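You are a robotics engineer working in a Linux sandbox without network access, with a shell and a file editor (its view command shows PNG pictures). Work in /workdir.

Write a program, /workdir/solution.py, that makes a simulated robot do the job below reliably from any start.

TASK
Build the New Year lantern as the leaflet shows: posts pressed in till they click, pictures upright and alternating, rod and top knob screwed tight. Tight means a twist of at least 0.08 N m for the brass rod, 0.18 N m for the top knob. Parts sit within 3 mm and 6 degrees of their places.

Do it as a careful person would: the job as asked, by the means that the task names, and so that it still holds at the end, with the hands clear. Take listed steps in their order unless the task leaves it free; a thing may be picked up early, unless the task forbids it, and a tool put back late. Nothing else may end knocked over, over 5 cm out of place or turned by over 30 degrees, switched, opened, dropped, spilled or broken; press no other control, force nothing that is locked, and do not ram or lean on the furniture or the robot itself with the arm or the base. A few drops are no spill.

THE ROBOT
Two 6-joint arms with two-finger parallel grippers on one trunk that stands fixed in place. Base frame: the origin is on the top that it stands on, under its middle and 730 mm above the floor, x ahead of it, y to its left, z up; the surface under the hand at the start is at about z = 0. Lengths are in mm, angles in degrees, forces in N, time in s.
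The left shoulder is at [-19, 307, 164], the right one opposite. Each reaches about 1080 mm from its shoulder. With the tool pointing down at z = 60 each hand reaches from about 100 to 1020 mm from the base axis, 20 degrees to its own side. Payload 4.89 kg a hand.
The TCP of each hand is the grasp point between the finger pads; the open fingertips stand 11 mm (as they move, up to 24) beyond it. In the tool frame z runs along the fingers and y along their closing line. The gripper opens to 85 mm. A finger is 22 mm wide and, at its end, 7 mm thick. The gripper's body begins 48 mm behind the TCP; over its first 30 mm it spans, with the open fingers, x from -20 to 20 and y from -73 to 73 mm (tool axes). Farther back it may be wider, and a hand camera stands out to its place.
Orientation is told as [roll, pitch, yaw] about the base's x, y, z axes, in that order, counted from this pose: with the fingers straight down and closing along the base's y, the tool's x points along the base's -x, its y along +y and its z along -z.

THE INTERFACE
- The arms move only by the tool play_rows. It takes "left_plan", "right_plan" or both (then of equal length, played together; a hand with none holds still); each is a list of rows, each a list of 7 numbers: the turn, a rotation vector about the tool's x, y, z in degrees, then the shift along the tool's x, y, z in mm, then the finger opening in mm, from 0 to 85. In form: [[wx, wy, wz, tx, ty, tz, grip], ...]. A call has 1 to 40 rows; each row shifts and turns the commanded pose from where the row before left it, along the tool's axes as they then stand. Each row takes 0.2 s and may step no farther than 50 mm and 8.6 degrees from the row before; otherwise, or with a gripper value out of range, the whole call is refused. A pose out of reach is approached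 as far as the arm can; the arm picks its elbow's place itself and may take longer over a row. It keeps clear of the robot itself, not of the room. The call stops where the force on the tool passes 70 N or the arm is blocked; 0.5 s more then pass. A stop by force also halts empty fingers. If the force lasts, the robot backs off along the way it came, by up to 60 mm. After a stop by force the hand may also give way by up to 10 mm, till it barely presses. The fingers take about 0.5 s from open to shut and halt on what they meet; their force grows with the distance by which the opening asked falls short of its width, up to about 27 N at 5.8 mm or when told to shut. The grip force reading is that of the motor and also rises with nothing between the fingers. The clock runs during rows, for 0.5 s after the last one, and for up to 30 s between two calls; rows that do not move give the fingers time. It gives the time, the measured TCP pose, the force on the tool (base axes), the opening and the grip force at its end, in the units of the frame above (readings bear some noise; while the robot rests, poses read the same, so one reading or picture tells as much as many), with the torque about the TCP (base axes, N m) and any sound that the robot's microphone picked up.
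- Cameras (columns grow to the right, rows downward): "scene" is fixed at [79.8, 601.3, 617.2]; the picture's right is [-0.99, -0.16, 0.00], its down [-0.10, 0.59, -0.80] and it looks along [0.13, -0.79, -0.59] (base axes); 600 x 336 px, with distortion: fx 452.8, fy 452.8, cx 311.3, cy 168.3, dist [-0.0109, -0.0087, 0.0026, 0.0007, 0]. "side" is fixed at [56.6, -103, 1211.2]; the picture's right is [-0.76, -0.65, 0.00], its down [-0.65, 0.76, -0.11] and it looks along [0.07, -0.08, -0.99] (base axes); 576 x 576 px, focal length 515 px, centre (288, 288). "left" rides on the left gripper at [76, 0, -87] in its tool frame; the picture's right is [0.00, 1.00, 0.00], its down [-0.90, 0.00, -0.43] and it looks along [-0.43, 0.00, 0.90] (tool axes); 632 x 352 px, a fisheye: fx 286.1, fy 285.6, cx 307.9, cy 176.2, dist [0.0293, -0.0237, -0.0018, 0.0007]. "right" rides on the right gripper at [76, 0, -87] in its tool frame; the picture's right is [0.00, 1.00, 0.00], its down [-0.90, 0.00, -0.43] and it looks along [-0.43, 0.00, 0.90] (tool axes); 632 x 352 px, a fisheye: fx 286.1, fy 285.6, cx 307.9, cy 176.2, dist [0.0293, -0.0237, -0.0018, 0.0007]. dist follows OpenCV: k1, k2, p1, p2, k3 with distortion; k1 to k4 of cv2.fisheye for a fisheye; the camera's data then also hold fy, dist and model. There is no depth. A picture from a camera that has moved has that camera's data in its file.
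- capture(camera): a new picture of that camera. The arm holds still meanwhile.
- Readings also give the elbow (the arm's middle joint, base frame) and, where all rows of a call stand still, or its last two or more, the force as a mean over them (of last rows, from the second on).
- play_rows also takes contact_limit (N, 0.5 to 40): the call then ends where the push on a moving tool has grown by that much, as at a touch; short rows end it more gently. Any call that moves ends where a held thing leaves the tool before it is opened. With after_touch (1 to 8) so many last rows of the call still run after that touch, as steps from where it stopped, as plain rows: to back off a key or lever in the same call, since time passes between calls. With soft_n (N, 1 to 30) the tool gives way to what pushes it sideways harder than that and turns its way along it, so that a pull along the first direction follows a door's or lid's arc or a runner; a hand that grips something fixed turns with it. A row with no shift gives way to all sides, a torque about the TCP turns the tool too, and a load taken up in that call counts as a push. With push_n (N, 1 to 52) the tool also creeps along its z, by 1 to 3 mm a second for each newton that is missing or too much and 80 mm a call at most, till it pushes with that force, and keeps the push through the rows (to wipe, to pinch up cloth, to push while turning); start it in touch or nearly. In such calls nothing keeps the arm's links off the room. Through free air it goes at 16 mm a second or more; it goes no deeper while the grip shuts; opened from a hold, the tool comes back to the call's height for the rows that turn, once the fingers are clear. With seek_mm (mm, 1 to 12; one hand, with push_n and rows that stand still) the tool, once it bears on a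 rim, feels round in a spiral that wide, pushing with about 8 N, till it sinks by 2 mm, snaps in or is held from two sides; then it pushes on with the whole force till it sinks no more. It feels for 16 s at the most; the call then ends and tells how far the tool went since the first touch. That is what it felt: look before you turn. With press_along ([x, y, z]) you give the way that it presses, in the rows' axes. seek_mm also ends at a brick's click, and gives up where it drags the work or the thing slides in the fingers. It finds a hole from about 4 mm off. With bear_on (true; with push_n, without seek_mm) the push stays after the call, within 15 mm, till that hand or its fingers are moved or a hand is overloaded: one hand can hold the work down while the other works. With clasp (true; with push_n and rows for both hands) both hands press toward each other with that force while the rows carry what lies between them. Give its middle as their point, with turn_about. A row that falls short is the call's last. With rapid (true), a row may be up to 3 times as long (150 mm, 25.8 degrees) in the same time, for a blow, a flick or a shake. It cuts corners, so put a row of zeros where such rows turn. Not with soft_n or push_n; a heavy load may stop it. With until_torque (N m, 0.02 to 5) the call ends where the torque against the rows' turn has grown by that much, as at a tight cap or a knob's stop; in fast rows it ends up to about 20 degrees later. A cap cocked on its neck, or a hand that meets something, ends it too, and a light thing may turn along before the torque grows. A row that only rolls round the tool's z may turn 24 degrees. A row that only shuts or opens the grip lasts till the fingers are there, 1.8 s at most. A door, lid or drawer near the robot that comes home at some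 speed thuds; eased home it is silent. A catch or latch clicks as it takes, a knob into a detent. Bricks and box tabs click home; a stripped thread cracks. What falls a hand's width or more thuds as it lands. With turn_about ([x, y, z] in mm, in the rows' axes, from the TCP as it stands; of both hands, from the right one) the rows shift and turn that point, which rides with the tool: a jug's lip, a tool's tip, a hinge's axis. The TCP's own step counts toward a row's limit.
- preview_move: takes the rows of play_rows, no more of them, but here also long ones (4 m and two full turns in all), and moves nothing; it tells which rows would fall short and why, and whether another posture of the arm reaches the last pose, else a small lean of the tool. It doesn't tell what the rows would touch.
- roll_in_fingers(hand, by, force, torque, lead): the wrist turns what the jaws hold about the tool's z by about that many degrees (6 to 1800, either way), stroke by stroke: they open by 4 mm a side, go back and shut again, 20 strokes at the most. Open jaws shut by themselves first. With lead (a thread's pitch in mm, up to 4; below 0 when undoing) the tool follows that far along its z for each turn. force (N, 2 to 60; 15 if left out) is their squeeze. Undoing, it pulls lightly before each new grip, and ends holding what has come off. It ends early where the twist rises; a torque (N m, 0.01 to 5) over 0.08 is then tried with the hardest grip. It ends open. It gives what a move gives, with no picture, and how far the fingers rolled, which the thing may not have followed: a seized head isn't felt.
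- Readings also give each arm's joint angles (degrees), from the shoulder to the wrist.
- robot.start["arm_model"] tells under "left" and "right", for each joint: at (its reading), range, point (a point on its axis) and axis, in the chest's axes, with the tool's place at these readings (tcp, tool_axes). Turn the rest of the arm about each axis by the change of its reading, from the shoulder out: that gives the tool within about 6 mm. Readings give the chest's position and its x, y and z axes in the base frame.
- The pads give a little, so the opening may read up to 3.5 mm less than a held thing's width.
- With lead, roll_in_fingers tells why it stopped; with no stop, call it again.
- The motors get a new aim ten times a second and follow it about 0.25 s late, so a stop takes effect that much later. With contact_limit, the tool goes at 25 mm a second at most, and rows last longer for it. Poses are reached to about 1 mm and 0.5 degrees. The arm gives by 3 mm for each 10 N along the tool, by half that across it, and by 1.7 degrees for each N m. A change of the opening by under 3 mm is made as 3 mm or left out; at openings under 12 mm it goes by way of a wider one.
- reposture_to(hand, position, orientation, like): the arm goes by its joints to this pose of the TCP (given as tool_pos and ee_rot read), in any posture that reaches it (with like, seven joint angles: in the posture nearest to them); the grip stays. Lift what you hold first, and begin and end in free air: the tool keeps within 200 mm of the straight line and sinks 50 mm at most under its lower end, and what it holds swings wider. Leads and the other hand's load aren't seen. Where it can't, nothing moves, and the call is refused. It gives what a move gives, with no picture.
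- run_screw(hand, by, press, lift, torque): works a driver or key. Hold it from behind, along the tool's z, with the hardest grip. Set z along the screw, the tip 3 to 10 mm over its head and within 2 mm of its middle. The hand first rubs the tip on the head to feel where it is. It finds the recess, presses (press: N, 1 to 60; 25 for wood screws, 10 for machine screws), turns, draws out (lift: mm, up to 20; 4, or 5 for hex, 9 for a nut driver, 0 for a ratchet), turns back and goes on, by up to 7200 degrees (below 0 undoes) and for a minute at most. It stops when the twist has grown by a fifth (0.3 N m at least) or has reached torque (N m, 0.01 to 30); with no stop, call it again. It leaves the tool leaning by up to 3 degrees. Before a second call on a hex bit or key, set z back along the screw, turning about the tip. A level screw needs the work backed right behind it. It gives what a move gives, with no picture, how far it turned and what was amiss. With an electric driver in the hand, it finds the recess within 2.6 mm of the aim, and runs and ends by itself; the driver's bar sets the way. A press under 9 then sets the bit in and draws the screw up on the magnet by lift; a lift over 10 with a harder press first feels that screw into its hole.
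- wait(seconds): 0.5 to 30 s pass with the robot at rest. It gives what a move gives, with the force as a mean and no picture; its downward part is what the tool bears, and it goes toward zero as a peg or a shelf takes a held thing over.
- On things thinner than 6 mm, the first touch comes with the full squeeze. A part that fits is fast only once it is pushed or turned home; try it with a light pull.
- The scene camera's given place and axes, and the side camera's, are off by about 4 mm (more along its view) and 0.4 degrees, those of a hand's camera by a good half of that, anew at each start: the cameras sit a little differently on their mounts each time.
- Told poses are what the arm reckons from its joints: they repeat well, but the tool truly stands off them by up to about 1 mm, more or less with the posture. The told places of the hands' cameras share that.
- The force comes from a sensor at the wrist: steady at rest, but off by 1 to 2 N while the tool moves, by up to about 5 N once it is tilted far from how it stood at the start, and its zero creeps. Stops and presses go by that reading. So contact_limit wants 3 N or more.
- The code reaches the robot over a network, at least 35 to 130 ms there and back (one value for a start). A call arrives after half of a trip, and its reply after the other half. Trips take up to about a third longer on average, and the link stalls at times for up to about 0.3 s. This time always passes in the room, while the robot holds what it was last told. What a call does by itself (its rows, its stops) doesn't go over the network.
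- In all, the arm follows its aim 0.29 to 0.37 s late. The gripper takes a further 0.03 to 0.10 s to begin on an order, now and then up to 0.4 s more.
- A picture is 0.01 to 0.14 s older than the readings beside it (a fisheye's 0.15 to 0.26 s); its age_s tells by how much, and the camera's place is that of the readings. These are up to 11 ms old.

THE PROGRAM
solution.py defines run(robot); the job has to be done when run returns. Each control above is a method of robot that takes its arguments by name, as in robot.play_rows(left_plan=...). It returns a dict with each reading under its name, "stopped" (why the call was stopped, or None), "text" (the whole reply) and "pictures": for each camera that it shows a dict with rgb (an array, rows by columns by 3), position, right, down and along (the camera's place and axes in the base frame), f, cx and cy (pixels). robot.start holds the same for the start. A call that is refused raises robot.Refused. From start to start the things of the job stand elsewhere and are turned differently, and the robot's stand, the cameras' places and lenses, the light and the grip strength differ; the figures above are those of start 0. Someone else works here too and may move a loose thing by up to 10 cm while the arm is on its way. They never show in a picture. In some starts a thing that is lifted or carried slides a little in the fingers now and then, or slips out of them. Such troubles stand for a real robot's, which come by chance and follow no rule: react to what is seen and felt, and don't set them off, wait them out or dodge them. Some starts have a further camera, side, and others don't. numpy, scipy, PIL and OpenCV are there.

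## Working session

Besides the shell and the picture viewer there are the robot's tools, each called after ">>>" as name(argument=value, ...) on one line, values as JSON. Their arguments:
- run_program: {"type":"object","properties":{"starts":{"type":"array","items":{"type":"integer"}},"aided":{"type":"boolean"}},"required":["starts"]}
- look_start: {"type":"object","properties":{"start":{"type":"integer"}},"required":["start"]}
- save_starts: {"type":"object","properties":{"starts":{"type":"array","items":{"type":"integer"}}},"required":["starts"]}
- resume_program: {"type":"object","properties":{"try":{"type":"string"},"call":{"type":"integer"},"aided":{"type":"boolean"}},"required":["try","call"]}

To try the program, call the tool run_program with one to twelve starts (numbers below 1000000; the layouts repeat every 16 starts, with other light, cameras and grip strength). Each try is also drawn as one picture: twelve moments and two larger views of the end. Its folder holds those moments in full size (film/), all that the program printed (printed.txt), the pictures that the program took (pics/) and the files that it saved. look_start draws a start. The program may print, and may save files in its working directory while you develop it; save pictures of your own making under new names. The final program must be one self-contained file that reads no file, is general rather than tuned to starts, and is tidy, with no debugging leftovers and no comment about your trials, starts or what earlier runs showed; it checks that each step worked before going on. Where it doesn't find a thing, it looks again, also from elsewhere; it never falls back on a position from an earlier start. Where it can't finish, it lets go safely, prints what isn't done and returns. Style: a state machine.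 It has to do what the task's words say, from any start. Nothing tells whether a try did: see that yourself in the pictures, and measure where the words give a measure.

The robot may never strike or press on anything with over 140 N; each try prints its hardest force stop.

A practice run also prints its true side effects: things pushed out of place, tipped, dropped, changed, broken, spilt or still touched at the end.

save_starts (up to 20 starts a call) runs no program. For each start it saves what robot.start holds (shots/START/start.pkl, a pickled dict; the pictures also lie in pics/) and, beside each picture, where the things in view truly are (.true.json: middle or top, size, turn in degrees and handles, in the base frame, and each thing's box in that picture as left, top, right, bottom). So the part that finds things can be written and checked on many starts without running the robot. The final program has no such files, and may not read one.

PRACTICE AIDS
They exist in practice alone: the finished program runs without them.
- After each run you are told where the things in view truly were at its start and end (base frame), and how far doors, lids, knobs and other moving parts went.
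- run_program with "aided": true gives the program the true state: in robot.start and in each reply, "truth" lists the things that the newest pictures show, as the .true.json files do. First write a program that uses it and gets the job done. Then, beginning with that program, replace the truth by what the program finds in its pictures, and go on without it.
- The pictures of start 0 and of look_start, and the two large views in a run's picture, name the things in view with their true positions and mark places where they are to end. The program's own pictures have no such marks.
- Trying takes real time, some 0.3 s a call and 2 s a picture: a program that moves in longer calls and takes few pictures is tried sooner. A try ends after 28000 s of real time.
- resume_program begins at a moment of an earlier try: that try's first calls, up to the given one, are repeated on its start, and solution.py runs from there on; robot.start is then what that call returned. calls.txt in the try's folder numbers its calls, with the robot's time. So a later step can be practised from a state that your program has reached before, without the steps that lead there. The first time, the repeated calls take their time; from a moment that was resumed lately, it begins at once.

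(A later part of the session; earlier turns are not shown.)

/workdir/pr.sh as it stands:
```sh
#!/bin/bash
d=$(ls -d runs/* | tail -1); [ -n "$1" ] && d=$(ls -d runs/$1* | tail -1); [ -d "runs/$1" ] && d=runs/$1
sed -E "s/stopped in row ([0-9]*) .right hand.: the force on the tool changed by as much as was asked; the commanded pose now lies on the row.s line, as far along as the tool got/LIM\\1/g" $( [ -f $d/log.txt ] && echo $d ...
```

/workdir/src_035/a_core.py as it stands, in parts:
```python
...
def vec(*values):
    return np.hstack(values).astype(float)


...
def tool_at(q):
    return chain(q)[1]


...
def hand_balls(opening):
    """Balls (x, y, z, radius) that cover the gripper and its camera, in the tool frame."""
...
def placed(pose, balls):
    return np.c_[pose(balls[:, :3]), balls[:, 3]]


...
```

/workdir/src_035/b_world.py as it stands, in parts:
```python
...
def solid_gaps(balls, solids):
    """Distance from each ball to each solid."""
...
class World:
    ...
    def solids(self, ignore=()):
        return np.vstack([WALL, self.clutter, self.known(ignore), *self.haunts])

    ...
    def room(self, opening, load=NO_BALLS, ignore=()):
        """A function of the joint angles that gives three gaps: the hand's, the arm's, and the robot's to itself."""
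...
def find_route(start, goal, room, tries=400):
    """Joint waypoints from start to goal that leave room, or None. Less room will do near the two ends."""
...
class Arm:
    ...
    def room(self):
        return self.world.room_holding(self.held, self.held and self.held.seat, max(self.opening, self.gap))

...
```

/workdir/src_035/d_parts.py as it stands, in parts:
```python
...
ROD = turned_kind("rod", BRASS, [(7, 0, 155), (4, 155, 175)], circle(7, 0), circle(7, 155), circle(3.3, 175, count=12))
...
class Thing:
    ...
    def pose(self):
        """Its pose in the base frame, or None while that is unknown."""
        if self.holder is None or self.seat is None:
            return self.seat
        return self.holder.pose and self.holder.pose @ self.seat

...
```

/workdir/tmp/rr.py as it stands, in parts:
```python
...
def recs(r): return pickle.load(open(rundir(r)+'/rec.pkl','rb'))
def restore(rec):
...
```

```bash
cd /workdir && for x in 035_start21:164 035_start24:109 035_start27:166 035_start29:178 036_start20:233 036_start33:231 036_start36:171 036_start41:168 036_start38:281 036_start37:211; do r=${x%:*}; n=${x#*:}; echo "== $x"; ./pr.sh $r 120 | sed -n "/^\[$n /,/check cpu/p" | grep -E "lower|snap|press" | head -6 | cut -c1-60 | tr '\n' ' ' | sed 's/F \[[^]]*\]//g'; echo; done
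```

```text
== 035_start21:164
[167 624s]   lower [ 0.2 -0.2  1.4]  [168 627s]   lower [ 0.  -0.5 -7.3]  [170 630s] press cpu 85 [173 637s]   lower [ 0.6 -0.5 -2.6]  [174 639s]    heard: snap 
== 035_start24:109
[114 464s]   lower [ 0.  -0.1 -2.7]  [115 466s]   lower [-0.2 -0.  -7.9]  [117 469s] press cpu 68 [120 476s]   lower [ 0.7  0.1 -3.4]  [121 478s]    heard: snap 
== 035_start27:166
[168 594s]   lower [-0.1  0.2 -3.2]  [169 596s]   lower [ 0.   0.1 -7.7]  [171 599s] press cpu 85 [174 605s]   lower [ 0.1 -0.1 -2.5]  [175 608s]    heard: snap 
== 035_start29:178
[180 615s]   lower [-0.3  0.  -2.5]  [181 617s]   lower [-0.3  0.1 -7.8]  [183 620s] press cpu 83 [186 626s]   lower [ 0.7  0.1 -2.2]  [187 628s]    heard: snap 
== 036_start20:233
[235 899s]   lower [-0.1 -0.  -2.6]  [236 901s]   lower [ 0.   0.1 -7.8]  [238 904s] press cpu 212 [241 910s]   lower [ 0.3  0.2 -2.8]  [242 913s]    heard: snap 
== 036_start33:231
[233 779s]   lower [ 0.2  0.  -3. ]  [234 780s]   lower [ 0.4  0.1 -6.8]  [236 784s] press cpu 116 [239 790s]   lower [ 0.4  0.1 -2.5]  [240 792s]    heard: snap 
== 036_start36:171
[174 641s]   lower [-0.2 -0.4 -2.5]  [175 642s]   lower [-0.1 -0.4 -7.3]  [177 646s] press cpu 78 [180 652s]    heard: snap [180 652s]   lower [ 0.7  0.5 -3.2]  
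== 036_start41:168
[171 611s]   lower [-0.3  0.1 -0.8]  [172 613s]   lower [-0.2  0.1 -7.5]  [174 616s] press cpu 82 [177 622s]   lower [ 0.8 -0.2 -2.5]  [178 625s]    heard: snap 
== 036_start38:281
[284 907s]   lower [-0.   0.4 -2.4]  [285 909s]   lower [ 0.3  0.3 -7.1]  [287 912s] press cpu 130 [290 919s]   lower [-0.  -0.4 -2.6]  [291 921s]    heard: snap 
== 036_start37:211
[213 749s]   lower [ 0.1  0.3 -1.7]  [214 751s]   lower [ 0.3 -0.  -8. ]  [216 754s] press cpu 127 [219 760s]   lower [ 0.8 -0.5 -2.7]  [220 762s]    heard: snap 
```

```bash
cd /workdir && show(){ echo "=== $1"; ./pr.sh $1 175 | grep -v " cpu " | grep -B$3 -A$4 "Trouble: $2"; }; show 036_start33 "the rack" 5 9; show 036_start39 "the arm" 4 5; show 036_start39 "something" 5 3;  show 036_start35 "something" 7 6
```

```text
=== 036_start33
[26 52s]   stock roof 430,-626 0.68; crown 406,2 0.80; base 378,-374 0.78; rack 150,-202 0.38; stand 186,-642 0.46; shade 190,-42 0.59; light 362,-794 0.65; jade  114,-766 0.5
[28 71s]   see rack ok q 0.79 tone None moved [-1.4  0.4  0. ] -0.9 
[28 71s]   see bamboo pane ok q 0.79 tone 0.63 moved [0.2 0.1 0. ] -0.0 err [ 1.3 -1.2 -0. ] yaw -0 tilt 0.1/0
[31 79s]   grasp bamboo pane gap 4.1 F [-0.9  0.9  0.4] off [ 0.1 -0.   0.1]
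[36 93s]   see rack NO q 0.30 tone None moved [ 0.1 -1.2  0. ] -5.7 
[36 93s] Trouble: the rack is not where it was
[42 108s]   cand rack 0.65 q 0.41 tone None at [ 120.3 -165.8   15. ] z [0. 0. 1.] 
[42 108s]   cand rack 0.65 q 0.41 tone None at [ 120.7 -164.8   15. ] z [0. 0. 1.] 
[42 108s]   cand rack 0.64 q 0.41 tone None at [ 120.8 -164.8   15. ] z [0. 0. 1.] 
[48 122s]   cand rack 0.61 q 0.35 tone None at [ 120.7 -164.2   15. ] z [0. 0. 1.] 
[48 122s]   cand rack 0.59 q 0.34 tone None at [ 120.9 -163.7   15. ] z [0. 0. 1.] 
[48 122s]   cand rack 0.59 q 0.33 tone None at [ 120.8 -163.7   15. ] z [0. 0. 1.] 
[58 145s]   cand rack 0.75 q 0.48 tone None at [ 120.6 -165.    15. ] z [0. 0. 1.] 
[58 145s]   cand rack 0.74 q 0.48 tone None at [ 120.6 -165.    15. ] z [0. 0. 1.] 
[58 145s]   cand rack 0.74 q 0.48 tone None at [ 120.2 -166.    15. ] z [0. 0. 1.] 
=== 036_start39
[93 383s]   see stand ok q 0.52 tone None moved [-2.3 -1.1  0. ] -0.3 
[96 390s]   grasp stand gap 76.0 F [ 1.5  1.1 -0.8] off [0.2 0.1 0.1]
[101 403s]   see stand ok q 0.51 tone None moved [-1.5 -1.9  0. ] -0.4 
[101 403s]   move light ring [ 106. -550.    0.] z [ 2.  8. -5.] to [ 542.8 -524.5   25.7] z [-4.  8. -5.] merit 1.28 w 58
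[103 415s] Trouble: the arm did not get through
[103 415s]   move light ring [ 106. -550.    0.] z [ 2.  8. -5.] to [ 542.8 -524.5   25.7] z [-4.  8. -5.] merit 1.28 w 58
[105 417s]   see light ring ok q 0.90 tone 0.88 moved [5.6 1.4 0. ] 0.0 err [-0.4 -0.6  0. ] yaw 0 tilt 0.0/0
[108 424s]   grasp light ring gap 57.6 F [-2.3 -1.1 -0.5] off [-0.2  0.2  0.1]
[110 428s]   stop: stopped in row 6 (right hand): the held thing left the tool F [-1.9 -0.7 -1.1] p [ 172.6 -573.5   48.4]
[111 429s] Trouble: the light ring slipped out of the fingers
=== 036_start39
[141 510s]   see base ok q 0.75 tone None moved [-0.5  0.4  0. ] -0.0 err [ 0.  -0.2 -0.5] yaw -0 tilt 0.0/0
[141 510s]   see light ring ok q 0.83 tone 0.64 moved [ 0.6 -0.2  0.8] 0.0 err [ 0.7 -1.5  0.5] yaw 0 tilt 0.4/0
[141 510s]   check light ring True 0.8
[141 510s]   move shade tube [130. 194.   0.] z [-8. -4. -5.] to [ 543.  -525.2   35.7] z [-4.  8. -5.] merit 1.29 w 55
[144 528s]   see shade tube ok q 0.64 tone 0.88 moved [1.2 2.5 0. ] 0.0 err [0.2 0.5 0. ] yaw 0 tilt 0.0/0
[145 529s] Trouble: something is in the way
[146 530s]   move shade tube [131.2 196.5   0. ] z [-8. -4. -5.] to [ 543.  -525.2   35.7] z [-4.  8. -5.] merit 1.29 w 55
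[148 534s]   see shade tube ok q 0.73 tone 0.87 moved [-0.   0.1  0. ] 0.0 err [0.1 0.6 0. ] yaw 0 tilt 0.0/0
[151 540s]   grasp shade tube gap 53.6 F [ 0.5  1.4 -1.7] off [ 0.2 -0.1 -0.4]
--
[244 768s]   see post ok q 0.69 tone 0.94 moved [ 0.1 -0.   0.2] 0.0 err [-21.2 -67.5   0.4] yaw 0 tilt 0.2/0
[244 768s]   check post True 0.2
[244 768s]   move post [ 229.4 -207.9   10. ] z [  0.   0. -10.] to [ 522.3 -591.6   17.7] z [  0.   0. -10.] merit 1.29 w 14
[246 775s]   see stand ok q 0.67 tone None moved [-0.1  0.6  0. ] -0.4 
[246 775s]   see post ok q 0.83 tone 0.59 moved [0. 0. 0.] 0.0 err [ 0.4  0.8 -0.5] yaw 0 tilt 0.0/0
[247 777s] Trouble: something is in the way
[248 779s]   move post [ 229.4 -207.2   10. ] z [  0.   0. -10.] to [ 522.3 -591.6   17.7] z [  0.   0. -10.] merit 1.29 w 14
[250 782s]   see stand ok q 0.67 tone None moved [-0.3 -0.2  0. ] 0.0 
[250 782s]   see post ok q 0.88 tone 0.55 moved [0. 0. 0.] 0.0 err [ 0.2  0.6 -0.5] yaw 0 tilt 0.0/0
=== 036_start35
[349 1077s]   stop: stopped in row 40 (right hand): LIM F [-0.4  0.1 -1.1] p [ 416.1 -359.2  195.1]
[349 1077s]   lower [ 0.4 -0.2  0.2] F [-0.4  0.1 -1.1]
[352 1081s]   see base ok q 0.80 tone None moved [-0.  -0.4  0. ] -0.3 err [ 0.3 -0.9 -0.5] yaw -1 tilt 0.0/0
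[352 1081s]   see roof ok q 0.87 tone 0.78 moved [ 0.1 -0.  -0.7] 0.0 err [ 0.3  0.2 -0.7] yaw -0 tilt 0.2/0
[352 1081s]   check roof True -0.7
[352 1081s]   move jade ring [ 202. -858.    0.] z [  0.   0. -10.] to [ 415.3 -358.9  182. ] z [  0.   0. -10.] merit 1.30 w 30
[354 1088s]   see jade ring ok q 0.85 tone 1.0 moved [-2.3 -1.8  0. ] 0.0 err [-0.3  0.2  0. ] yaw 0 tilt 0.0/0
[355 1089s] Trouble: something is in the way
[355 1089s]   move jade ring [ 199.7 -859.8    0. ] z [  0.   0. -10.] to [ 415.3 -358.9  182. ] z [  0.   0. -10.] merit 1.30 w 30
[357 1092s]   see jade ring ok q 0.87 tone 1.0 moved [0.3 0.2 0. ] 0.0 err [0.  0.4 0. ] yaw 0 tilt 0.0/0
[360 1099s]   grasp jade ring gap 27.9 F [0.1 0.1 0.6] off [-0.4 -0.  -0. ]
[363 1108s]   see jade ring ok q 0.76 tone 0.72 moved [ 0.4  0.2 -0.4] -0.0 err [ 0.1 -0.4 -0. ] yaw 0 tilt 0.3/0
[363 1108s]   see jade ring ok q 0.74 tone 0.72 moved [ 0.2  0.2 -0.1] -0.0 err [-0.1 -0.3  0.3] yaw 0 tilt 0.3/0
[363 1108s]   see base ok q 0.84 tone None moved [-0.1  0.2  0. ] -0.1 err [ 0.2 -0.7 -0.5] yaw -1 tilt 0.0/0
```

```bash
cd /workdir && show(){ echo "=== $1"; ./pr.sh $1 175 | grep -v " cpu " | grep -B$3 -A$4 "Trouble: $2"; }; show 036_start20 "the bamboo pane does" 12 8; show 036_start19 "the rod" 4 5; show 036_start37 "the base" 4 5;  show 036_start38 "the post" 3 7;  show 036_start39 "the jade ring is" 3 4; ./pr.sh 036_start37 | grep stock
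```

```text
=== 036_start20
[363 1239s]   check blossom pane True 1.9
[363 1239s]   move bamboo pane [ 219.6 -142.2    6. ] z [-3. -0. -9.] to [ 421.  -361.3   22.4] z [-3. -1. -9.] merit 1.27 w 4
[365 1244s]   see rack ok q 0.63 tone None moved [ 0.6 -0.2  0. ] -0.0 
[365 1244s]   see bamboo pane ok q 0.72 tone 0.91 moved [-0.7 -0.1  0. ] 0.1 err [-0.5 -0.5 -0. ] yaw 0 tilt 0.1/0
[368 1252s]   grasp bamboo pane gap 4.1 F [0.2 0.2 1. ] off [0.1 0.1 0.2]
[372 1264s]   see bamboo pane ok q 0.97 tone 0.47 moved [-0.1  0.1  2. ] -0.2 err [-1.2 -0.4  2. ] yaw 0 tilt 0.1/0
[372 1264s]   see bamboo pane ok q 0.97 tone 0.45 moved [-0.   0.2  0. ] -0.0 err [-1.1 -0.3  0. ] yaw 0 tilt 0.1/0
[372 1264s]   see base ok q 0.73 tone None moved [0.3 0.3 0. ] -0.0 err [-0.7  0.2 -0.5] yaw -1 tilt 0.0/0
[374 1274s]   lower [ 0.1 -0.4  0.5] F [ 0.5 -0.3  0.6]
[377 1277s]   see base ok q 0.69 tone None moved [-0.1 -0.3  0. ] -0.1 err [-0.8 -0.  -0.5] yaw -1 tilt 0.0/0
[377 1277s]   see bamboo pane ok q 0.74 tone 0.88 moved [-0.2 -0.   8.4] -0.0 err [-1.8 -0.4  8.1] yaw 0 tilt 0.7/0
[377 1277s]   check bamboo pane True 8.4
[377 1277s] Trouble: the bamboo pane does not seem to sit in its place
[383 1292s]   cand bamboo pane 0.94 q 0.89 tone 0.62 at [ 424.6 -362.7   77.3] z [-0.  0.  1.] err [ 2.6 -1.7  0.3] yaw -1 tilt 2.7/0
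[383 1292s]   cand bamboo pane 0.48 q 0.62 tone 0.26 at [ 425.5 -352.6   87.2] z [-0. -0.  1.] err [ 3.5  8.4 10.2] yaw 3 tilt 2.5/0
[383 1292s]   cand bamboo pane 0.39 q 0.18 tone 0.47 at [ 212.1 -319.5   66.5] z [0.6 0.1 0.8] err [  -8.9 -105.5   -2.5] yaw -85 tilt 35.6/0
[389 1305s]   cand bamboo pane 0.74 q 0.83 tone 0.57 at [ 422.2 -361.7   77.1] z [-0.  0.  1.] err [ 0.2 -0.7  0.1] yaw 1 tilt 0.7/0
[389 1305s]   cand bamboo pane 0.74 q 0.83 tone 0.57 at [ 422.2 -361.7   77.1] z [-0.  0.  1.] err [ 0.2 -0.7  0.1] yaw 1 tilt 0.7/0
[389 1305s]   cand bamboo pane 0.53 q 0.64 tone 0.37 at [ 436.8 -358.8   63. ] z [0. 0. 1.] err [ 14.8   2.2 -14. ] yaw -5 tilt 0.0/0
[395 1319s]   cand bamboo pane 0.17 q 0.10 tone 0.19 at [ 181.6 -295.1    2. ] z [0.8 0.6 0. ] err [-39.4 -81.1 -67. ] yaw -55 tilt 90.0/0
[395 1319s]   cand bamboo pane 0.14 q 0.27 tone 0.23 at [ 188.9 -329.1   54.3] z [ 0.5 -0.3  0.8] err [ -32.1 -115.1  -14.7] yaw 80 tilt 34.6/0
=== 036_start19
[62 177s]   calibrate q 0.90 mount [-2.5  2.4  3.1] [-2.  0. -1.] err [-0.6  0.3 -0.5] yaw -0 tilt 0.0/0
[62 177s]   move rod [ 192.1 -741.8    5. ] z [  0.   0. -10.] to [ 424.4 -360.7   34. ] z [  0.   0. -10.] merit 1.30 w 14
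[64 182s]   see stand ok q 0.49 tone None moved [ 2.  -2.4  0. ] -0.4 
[64 182s]   see rod NO q 0.14 tone 0.43 moved [0. 0. 0.] 0.0 err [ 5.6  0.9 -0.5] yaw 0 tilt 0.0/5
[64 182s] Trouble: the rod is not where it was
[71 195s]   cand rod 1.34 q 0.80 tone 0.84 at [ 188.6 -744.5   90.7] z [-0.1  0.   1. ] err [ 0.6  0.5 -2.3] yaw 0 tilt 5.3/5
[71 195s]   cand rod 1.33 q 0.77 tone 0.84 at [ 188.6 -744.6   91.6] z [-0.1  0.   1. ] err [ 0.6  0.4 -1.4] yaw 0 tilt 5.4/5
[71 195s]   cand rod 1.31 q 0.77 tone 0.84 at [ 188.6 -744.6   91.6] z [-0.1  0.   1. ] err [ 0.6  0.4 -1.4] yaw 0 tilt 5.4/5
[77 207s]   cand rod 1.37 q 0.89 tone 0.77 at [ 187.9 -744.2   92.2] z [-0.1  0.   1. ] err [-0.1  0.8 -0.8] yaw 0 tilt 5.3/5
[77 207s]   cand rod 1.36 q 0.88 tone 0.77 at [ 188.  -744.2   91.9] z [-0.1 -0.   1. ] err [-0.   0.8 -1.1] yaw 0 tilt 5.3/5
=== 036_start37
[35 86s]   site [ 408. -528.    0.] 1.17
[35 86s]   move base [ 290.  -530.8    0. ] z [  0.   3. -10.] to [ 408. -528.    0.] z [  2.  -2. -10.] merit 1.24 w 8
[37 120s]   see base ok q 0.66 tone 0.94 moved [ 1.9 -1.9  0. ] -0.2 err [-2.1 -2.6 -0.5] yaw -1 tilt 0.0/0
[40 126s]   grasp base gap 0.0 F [-0.2  1.   1. ] off [ 0.2 -0.   0.1]
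[42 129s] Trouble: the base is not between the fingers
[48 140s]   cand base 1.01 q 0.70 tone 0.81 at [ 219.5 -511.4   13. ] z [0. 0. 1.] err [-1.5  0.6 -6. ] yaw 0 tilt 1.8/0
[48 140s]   cand base 1.01 q 0.70 tone 0.81 at [ 219.5 -511.4   13. ] z [0. 0. 1.] err [-1.5  0.6 -6. ] yaw 0 tilt 1.8/0
[48 140s]   cand base 1.01 q 0.69 tone 0.81 at [ 219.5 -511.4   13. ] z [0. 0. 1.] err [-1.5  0.6 -6. ] yaw 0 tilt 1.8/0
[54 162s]   cand base 1.09 q 0.46 tone 0.92 at [ 218.6 -510.    18.5] z [0. 0. 1.] err [-2.4  2.  -0.5] yaw 0 tilt 0.0/0
[54 162s]   cand base 1.09 q 0.46 tone 0.92 at [ 218.6 -510.    18.5] z [0. 0. 1.] err [-2.4  2.  -0.5] yaw 0 tilt 0.0/0
=== 036_start38
[166 604s]   move post [ 274.4 -703.9   10. ] z [-4.  6. -7.] to [ 314.2 -470.7   17.7] z [-4.  6. -7.] merit 0.95 w 14
[168 618s]   see stand ok q 0.59 tone None moved [-1.  -0.8  0. ] -0.6 
[168 618s]   see post NO q 0.28 tone 0.46 moved [0. 0. 0.] 0.0 
[168 618s] Trouble: the post is not where it was
[174 634s]   cand post 1.18 q 0.67 tone 0.76 at [ 274.7 -703.3   68.6] z [-0. -0.  1.] 
[174 634s]   cand post 1.17 q 0.67 tone 0.76 at [ 274.7 -703.3   68.6] z [-0. -0.  1.] 
[174 634s]   cand post 1.03 q 0.60 tone 0.82 at [ 274.6 -703.2   58.5] z [0. 0. 1.] 
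[180 647s]   cand post 1.23 q 0.67 tone 0.76 at [ 274.5 -703.5   69.8] z [0. 0. 1.] 
[180 647s]   cand post 1.22 q 0.66 tone 0.76 at [ 274.5 -703.5   69.8] z [0. 0. 1.] 
[180 647s]   cand post 1.21 q 0.66 tone 0.76 at [ 274.6 -703.5   69.9] z [0. 0. 1.] 
[180 647s]   move post [ 273.9 -703.7   10. ] z [ -0.  -0. -10.] to [ 411.3 -398.    17.7] z [  0.   0. -10.] merit 1.27 w 14
=== 036_start39
[423 1269s]   check roof True -0.2
[423 1269s]   move jade ring [  34. -314.    0.] z [ 2. -7. -7.] to [ 543.2 -525.2  182. ] z [ 4.  6. -7.] merit 0.97 w 30
[425 1278s]   see jade ring NO q 0.16 tone 0.0 moved [-2.4 16.6  0. ] 0.0 err [-0.4 15.6  0. ] yaw 0 tilt 0.0/0
[425 1278s] Trouble: the jade ring is not where it was
[431 1290s]   cand jade ring 1.60 q 0.89 tone 0.99 at [  31.9 -312.7    5. ] z [0. 0. 1.] err [-0.1  0.3  0. ] yaw 0 tilt 0.0/0
[431 1290s]   cand jade ring 1.59 q 0.87 tone 0.97 at [  31.9 -312.7    5. ] z [0. 0. 1.] err [-0.1  0.3 -0. ] yaw 0 tilt 0.0/0
[431 1290s]   cand jade ring 1.59 q 0.87 tone 0.97 at [  31.9 -312.7    5. ] z [0. 0. 1.] err [-0.1  0.3 -0. ] yaw 0 tilt 0.0/0
[437 1302s]   cand jade ring 1.44 q 0.73 tone 0.98 at [  31.9 -313.     5. ] z [0. 0. 1.] err [-0.1  0.   0. ] yaw 0 tilt 0.0/0
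[26 50s]   stock roof 390,-758 0.69; crown 506,-210 0.88; base 290,-530 0.68; rack 222,-242 0.37; stand 142,-758 0.46; shade 70,-170 0.62; light 226,-958 0.61; jade  474,-942 0.70; top k 62,-790 0.38
```

```bash
cd /workdir && cat > tmp/t19.py <<'E'
import sys; sys.argv=['x']
exec(open('/workdir/tmp/rr.py').read())
R=recs('036_start19'); last=None
for x in R:
    T=[(t['centre'],t['tilt']) for t in x['truth'] if t['name']=='brass rod']
    if x['calls']<70 and x['calls']!=last: print(x['calls'],x['state'],T,np.round(x['q'])); last=x['calls']
E
python tmp/t19.py; sed -n 1,64p runs/036_start19/calls.txt | cut -c1-60 | paste - - - - | cut -c1-200; cat runs/036_start*/log.txt runs/035_start*/printed.txt | grep "check .*pane" | awk '{print $6, int($7+0.5+100)-100}' | sort -k1,1 -k2,2n | uniq -c | paste - - - - - -
```

```text
0 wake [] [-72.   7.   0.  93. 100.  90. -72.]
8 survey [([195.0, -745.0, 92.0], 0)] [-72.   7.   0.  75.  82.  90. -72.]
26 clear_rack [([195.0, -745.0, 92.0], 0)] [-100.  -12.    0.   77.   35.  111.  -61.]
28 clear_rack [([195.0, -745.0, 92.0], 0)] [ 14. -13.   0. 121.  72.  89.   2.]
35 clear_rack [([195.0, -745.0, 92.0], 0)] [ 30.  -6.   0. 116.  75.  85.   6.]
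37 fetch [([195.0, -745.0, 92.0], 0)] [ -48.  -36.    0.  147.   97.   85. -162.]
41 bring [([195.0, -745.0, 92.0], 0)] [ -48.  -36.    0.  153.  102.   86. -163.]
43 fit [([195.0, -745.0, 92.0], 0)] [-14. -12.   0. 150. 153.  88.  -8.]
46 check [([195.0, -745.0, 92.0], 0)] [-14. -18.   0. 147. 145.  88.  -7.]
47 check [([195.0, -745.0, 92.0], 0)] [-14. -18.   0. 147. 145.  88.  -7.]
62 calibrate [([195.0, -745.0, 92.0], 0)] [-23.   3.   0. 116.  91.  79.  20.]
64 fetch [([188.0, -745.0, 93.0], 5)] [-90. -21.   0. 128. 107.  90. -67.]
65 search [([188.0, -745.0, 93.0], 5)] [-90. -23.   0. 123. 100.  90. -67.]
1 1.7 s play_rows	2 3.3 s reposture_to	3 3.4 s capture	4 4.8 s reposture_to
5 4.9 s capture	6 6.7 s reposture_to	7 6.7 s capture	8 7.8 s reposture_to
9 10.1 s play_rows	10 10.2 s capture	11 14.1 s play_rows	12 14.2 s capture
13 18.3 s play_rows	14 18.4 s capture	15 20.5 s play_rows	16 20.6 s capture
17 40.8 s play_rows	18 40.8 s capture	19 44.0 s play_rows	20 44.1 s capture
21 49.4 s play_rows	22 49.5 s capture	23 53.2 s play_rows	24 53.3 s capture
25 58.2 s play_rows	26 58.3 s capture	27 76.2 s play_rows	28 76.3 s capture
29 80.2 s play_rows	30 83.3 s play_rows	31 84.6 s play_rows	32 86.9 s play_rows
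33 88.2 s play_rows	34 90.3 s play_rows	35 90.3 s capture	36 124.6 s play_rows
37 124.7 s capture	38 126.3 s play_rows	39 129.4 s play_rows	40 130.7 s play_rows
41 132.2 s play_rows	42 136.7 s play_rows	43 138.2 s play_rows	44 142.3 s play_rows
45 144.0 s play_rows	46 146.1 s play_rows	47 146.2 s capture	48 148.0 s play_rows
49 148.0 s capture	50 151.4 s play_rows	51 151.5 s capture	52 155.0 s play_rows
53 155.1 s capture	54 163.9 s play_rows	55 164.8 s play_rows	56 164.9 s capture
57 168.0 s play_rows	58 168.1 s capture	59 172.2 s play_rows	60 172.3 s capture
61 176.7 s play_rows	62 176.8 s capture	63 181.7 s play_rows	64 181.7 s capture
      4 True 0	     38 True 1	     40 True 2	     29 True 3	     17 True 4	      5 True 5
      2 True 6	      2 True 7	      1 True 8			
```

```bash
cd /workdir && cat > tmp/t19.py <<'E'
import sys; sys.argv=['x']
exec(open('/workdir/tmp/rr.py').read())
R=recs('036_start19')
a=[x for x in R if x['calls']==62][-1]; b=[x for x in R if x['calls']==64][0]
job=restore(a); job.arm.opening=32; room=job.arm.room(); w=find_route(a['q'],vec(b['q']),room)
rod=[t for t in job.world.things if t.kind is ROD][0]; print(rod.pose.p,a['gap'])
for p,q in zip([a['q']]+w,w):
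    print('leg')
    for s in np.linspace(0,1,12):
        j=p+(q-p)*s; T=tool_at(j); print(np.round(T.p),np.round(T.R[:,1],1),np.round(room(j)),round(solid_gaps(placed(T,hand_balls(32)),rod.solids()).min()))
E
python tmp/t19.py
```

```text
[ 192.06406642 -741.79457018    5.        ] 85.1
leg
[ 447. -388.  140.] [0.7 0.7 0. ] [23. 20. 80.] 357
[ 448. -388.  146.] [0.7 0.7 0. ] [25. 23. 80.] 358
[ 448. -388.  151.] [0.7 0.7 0. ] [28. 26. 80.] 358
[ 448. -388.  157.] [0.7 0.7 0. ] [30. 29. 80.] 359
[ 448. -388.  162.] [0.7 0.7 0. ] [32. 33. 80.] 360
[ 449. -388.  168.] [0.7 0.7 0. ] [35. 37. 80.] 361
[ 449. -388.  174.] [0.7 0.7 0. ] [38. 41. 80.] 362
[ 448. -388.  179.] [0.7 0.7 0. ] [40. 42. 80.] 363
[ 448. -388.  185.] [0.7 0.7 0. ] [43. 42. 80.] 364
[ 448. -388.  191.] [0.7 0.7 0. ] [47. 42. 80.] 365
[ 448. -388.  196.] [0.7 0.7 0. ] [49. 42. 80.] 366
[ 447. -388.  202.] [0.7 0.7 0. ] [52. 42. 80.] 367
leg
[ 447. -388.  202.] [0.7 0.7 0. ] [52. 42. 80.] 367
[ 444. -432.  202.] [0.7 0.7 0.1] [56. 35. 80.] 330
[ 436. -475.  201.] [0.7 0.7 0.1] [60. 32. 80.] 293
[ 424. -516.  201.] [0.6 0.7 0.2] [60. 32. 80.] 255
[ 407. -556.  201.] [0.6 0.8 0.2] [60. 35. 80.] 219
[ 386. -593.  201.] [0.6 0.8 0.2] [60. 41. 80.] 183
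[ 361. -627.  200.] [0.6 0.8 0.2] [60. 51. 80.] 150
[ 332. -658.  201.] [0.5 0.8 0.2] [60. 62. 80.] 116
[ 301. -685.  201.] [0.5 0.9 0.1] [60. 74. 80.] 82
[ 266. -708.  201.] [0.5 0.9 0.1] [40. 88. 80.] 52
[ 230. -727.  202.] [0.4 0.9 0.1] [ 23. 102.  80.] 14
[ 192. -742.  202.] [0.4 0.9 0. ] [ 42. 113.  80.] 13
```

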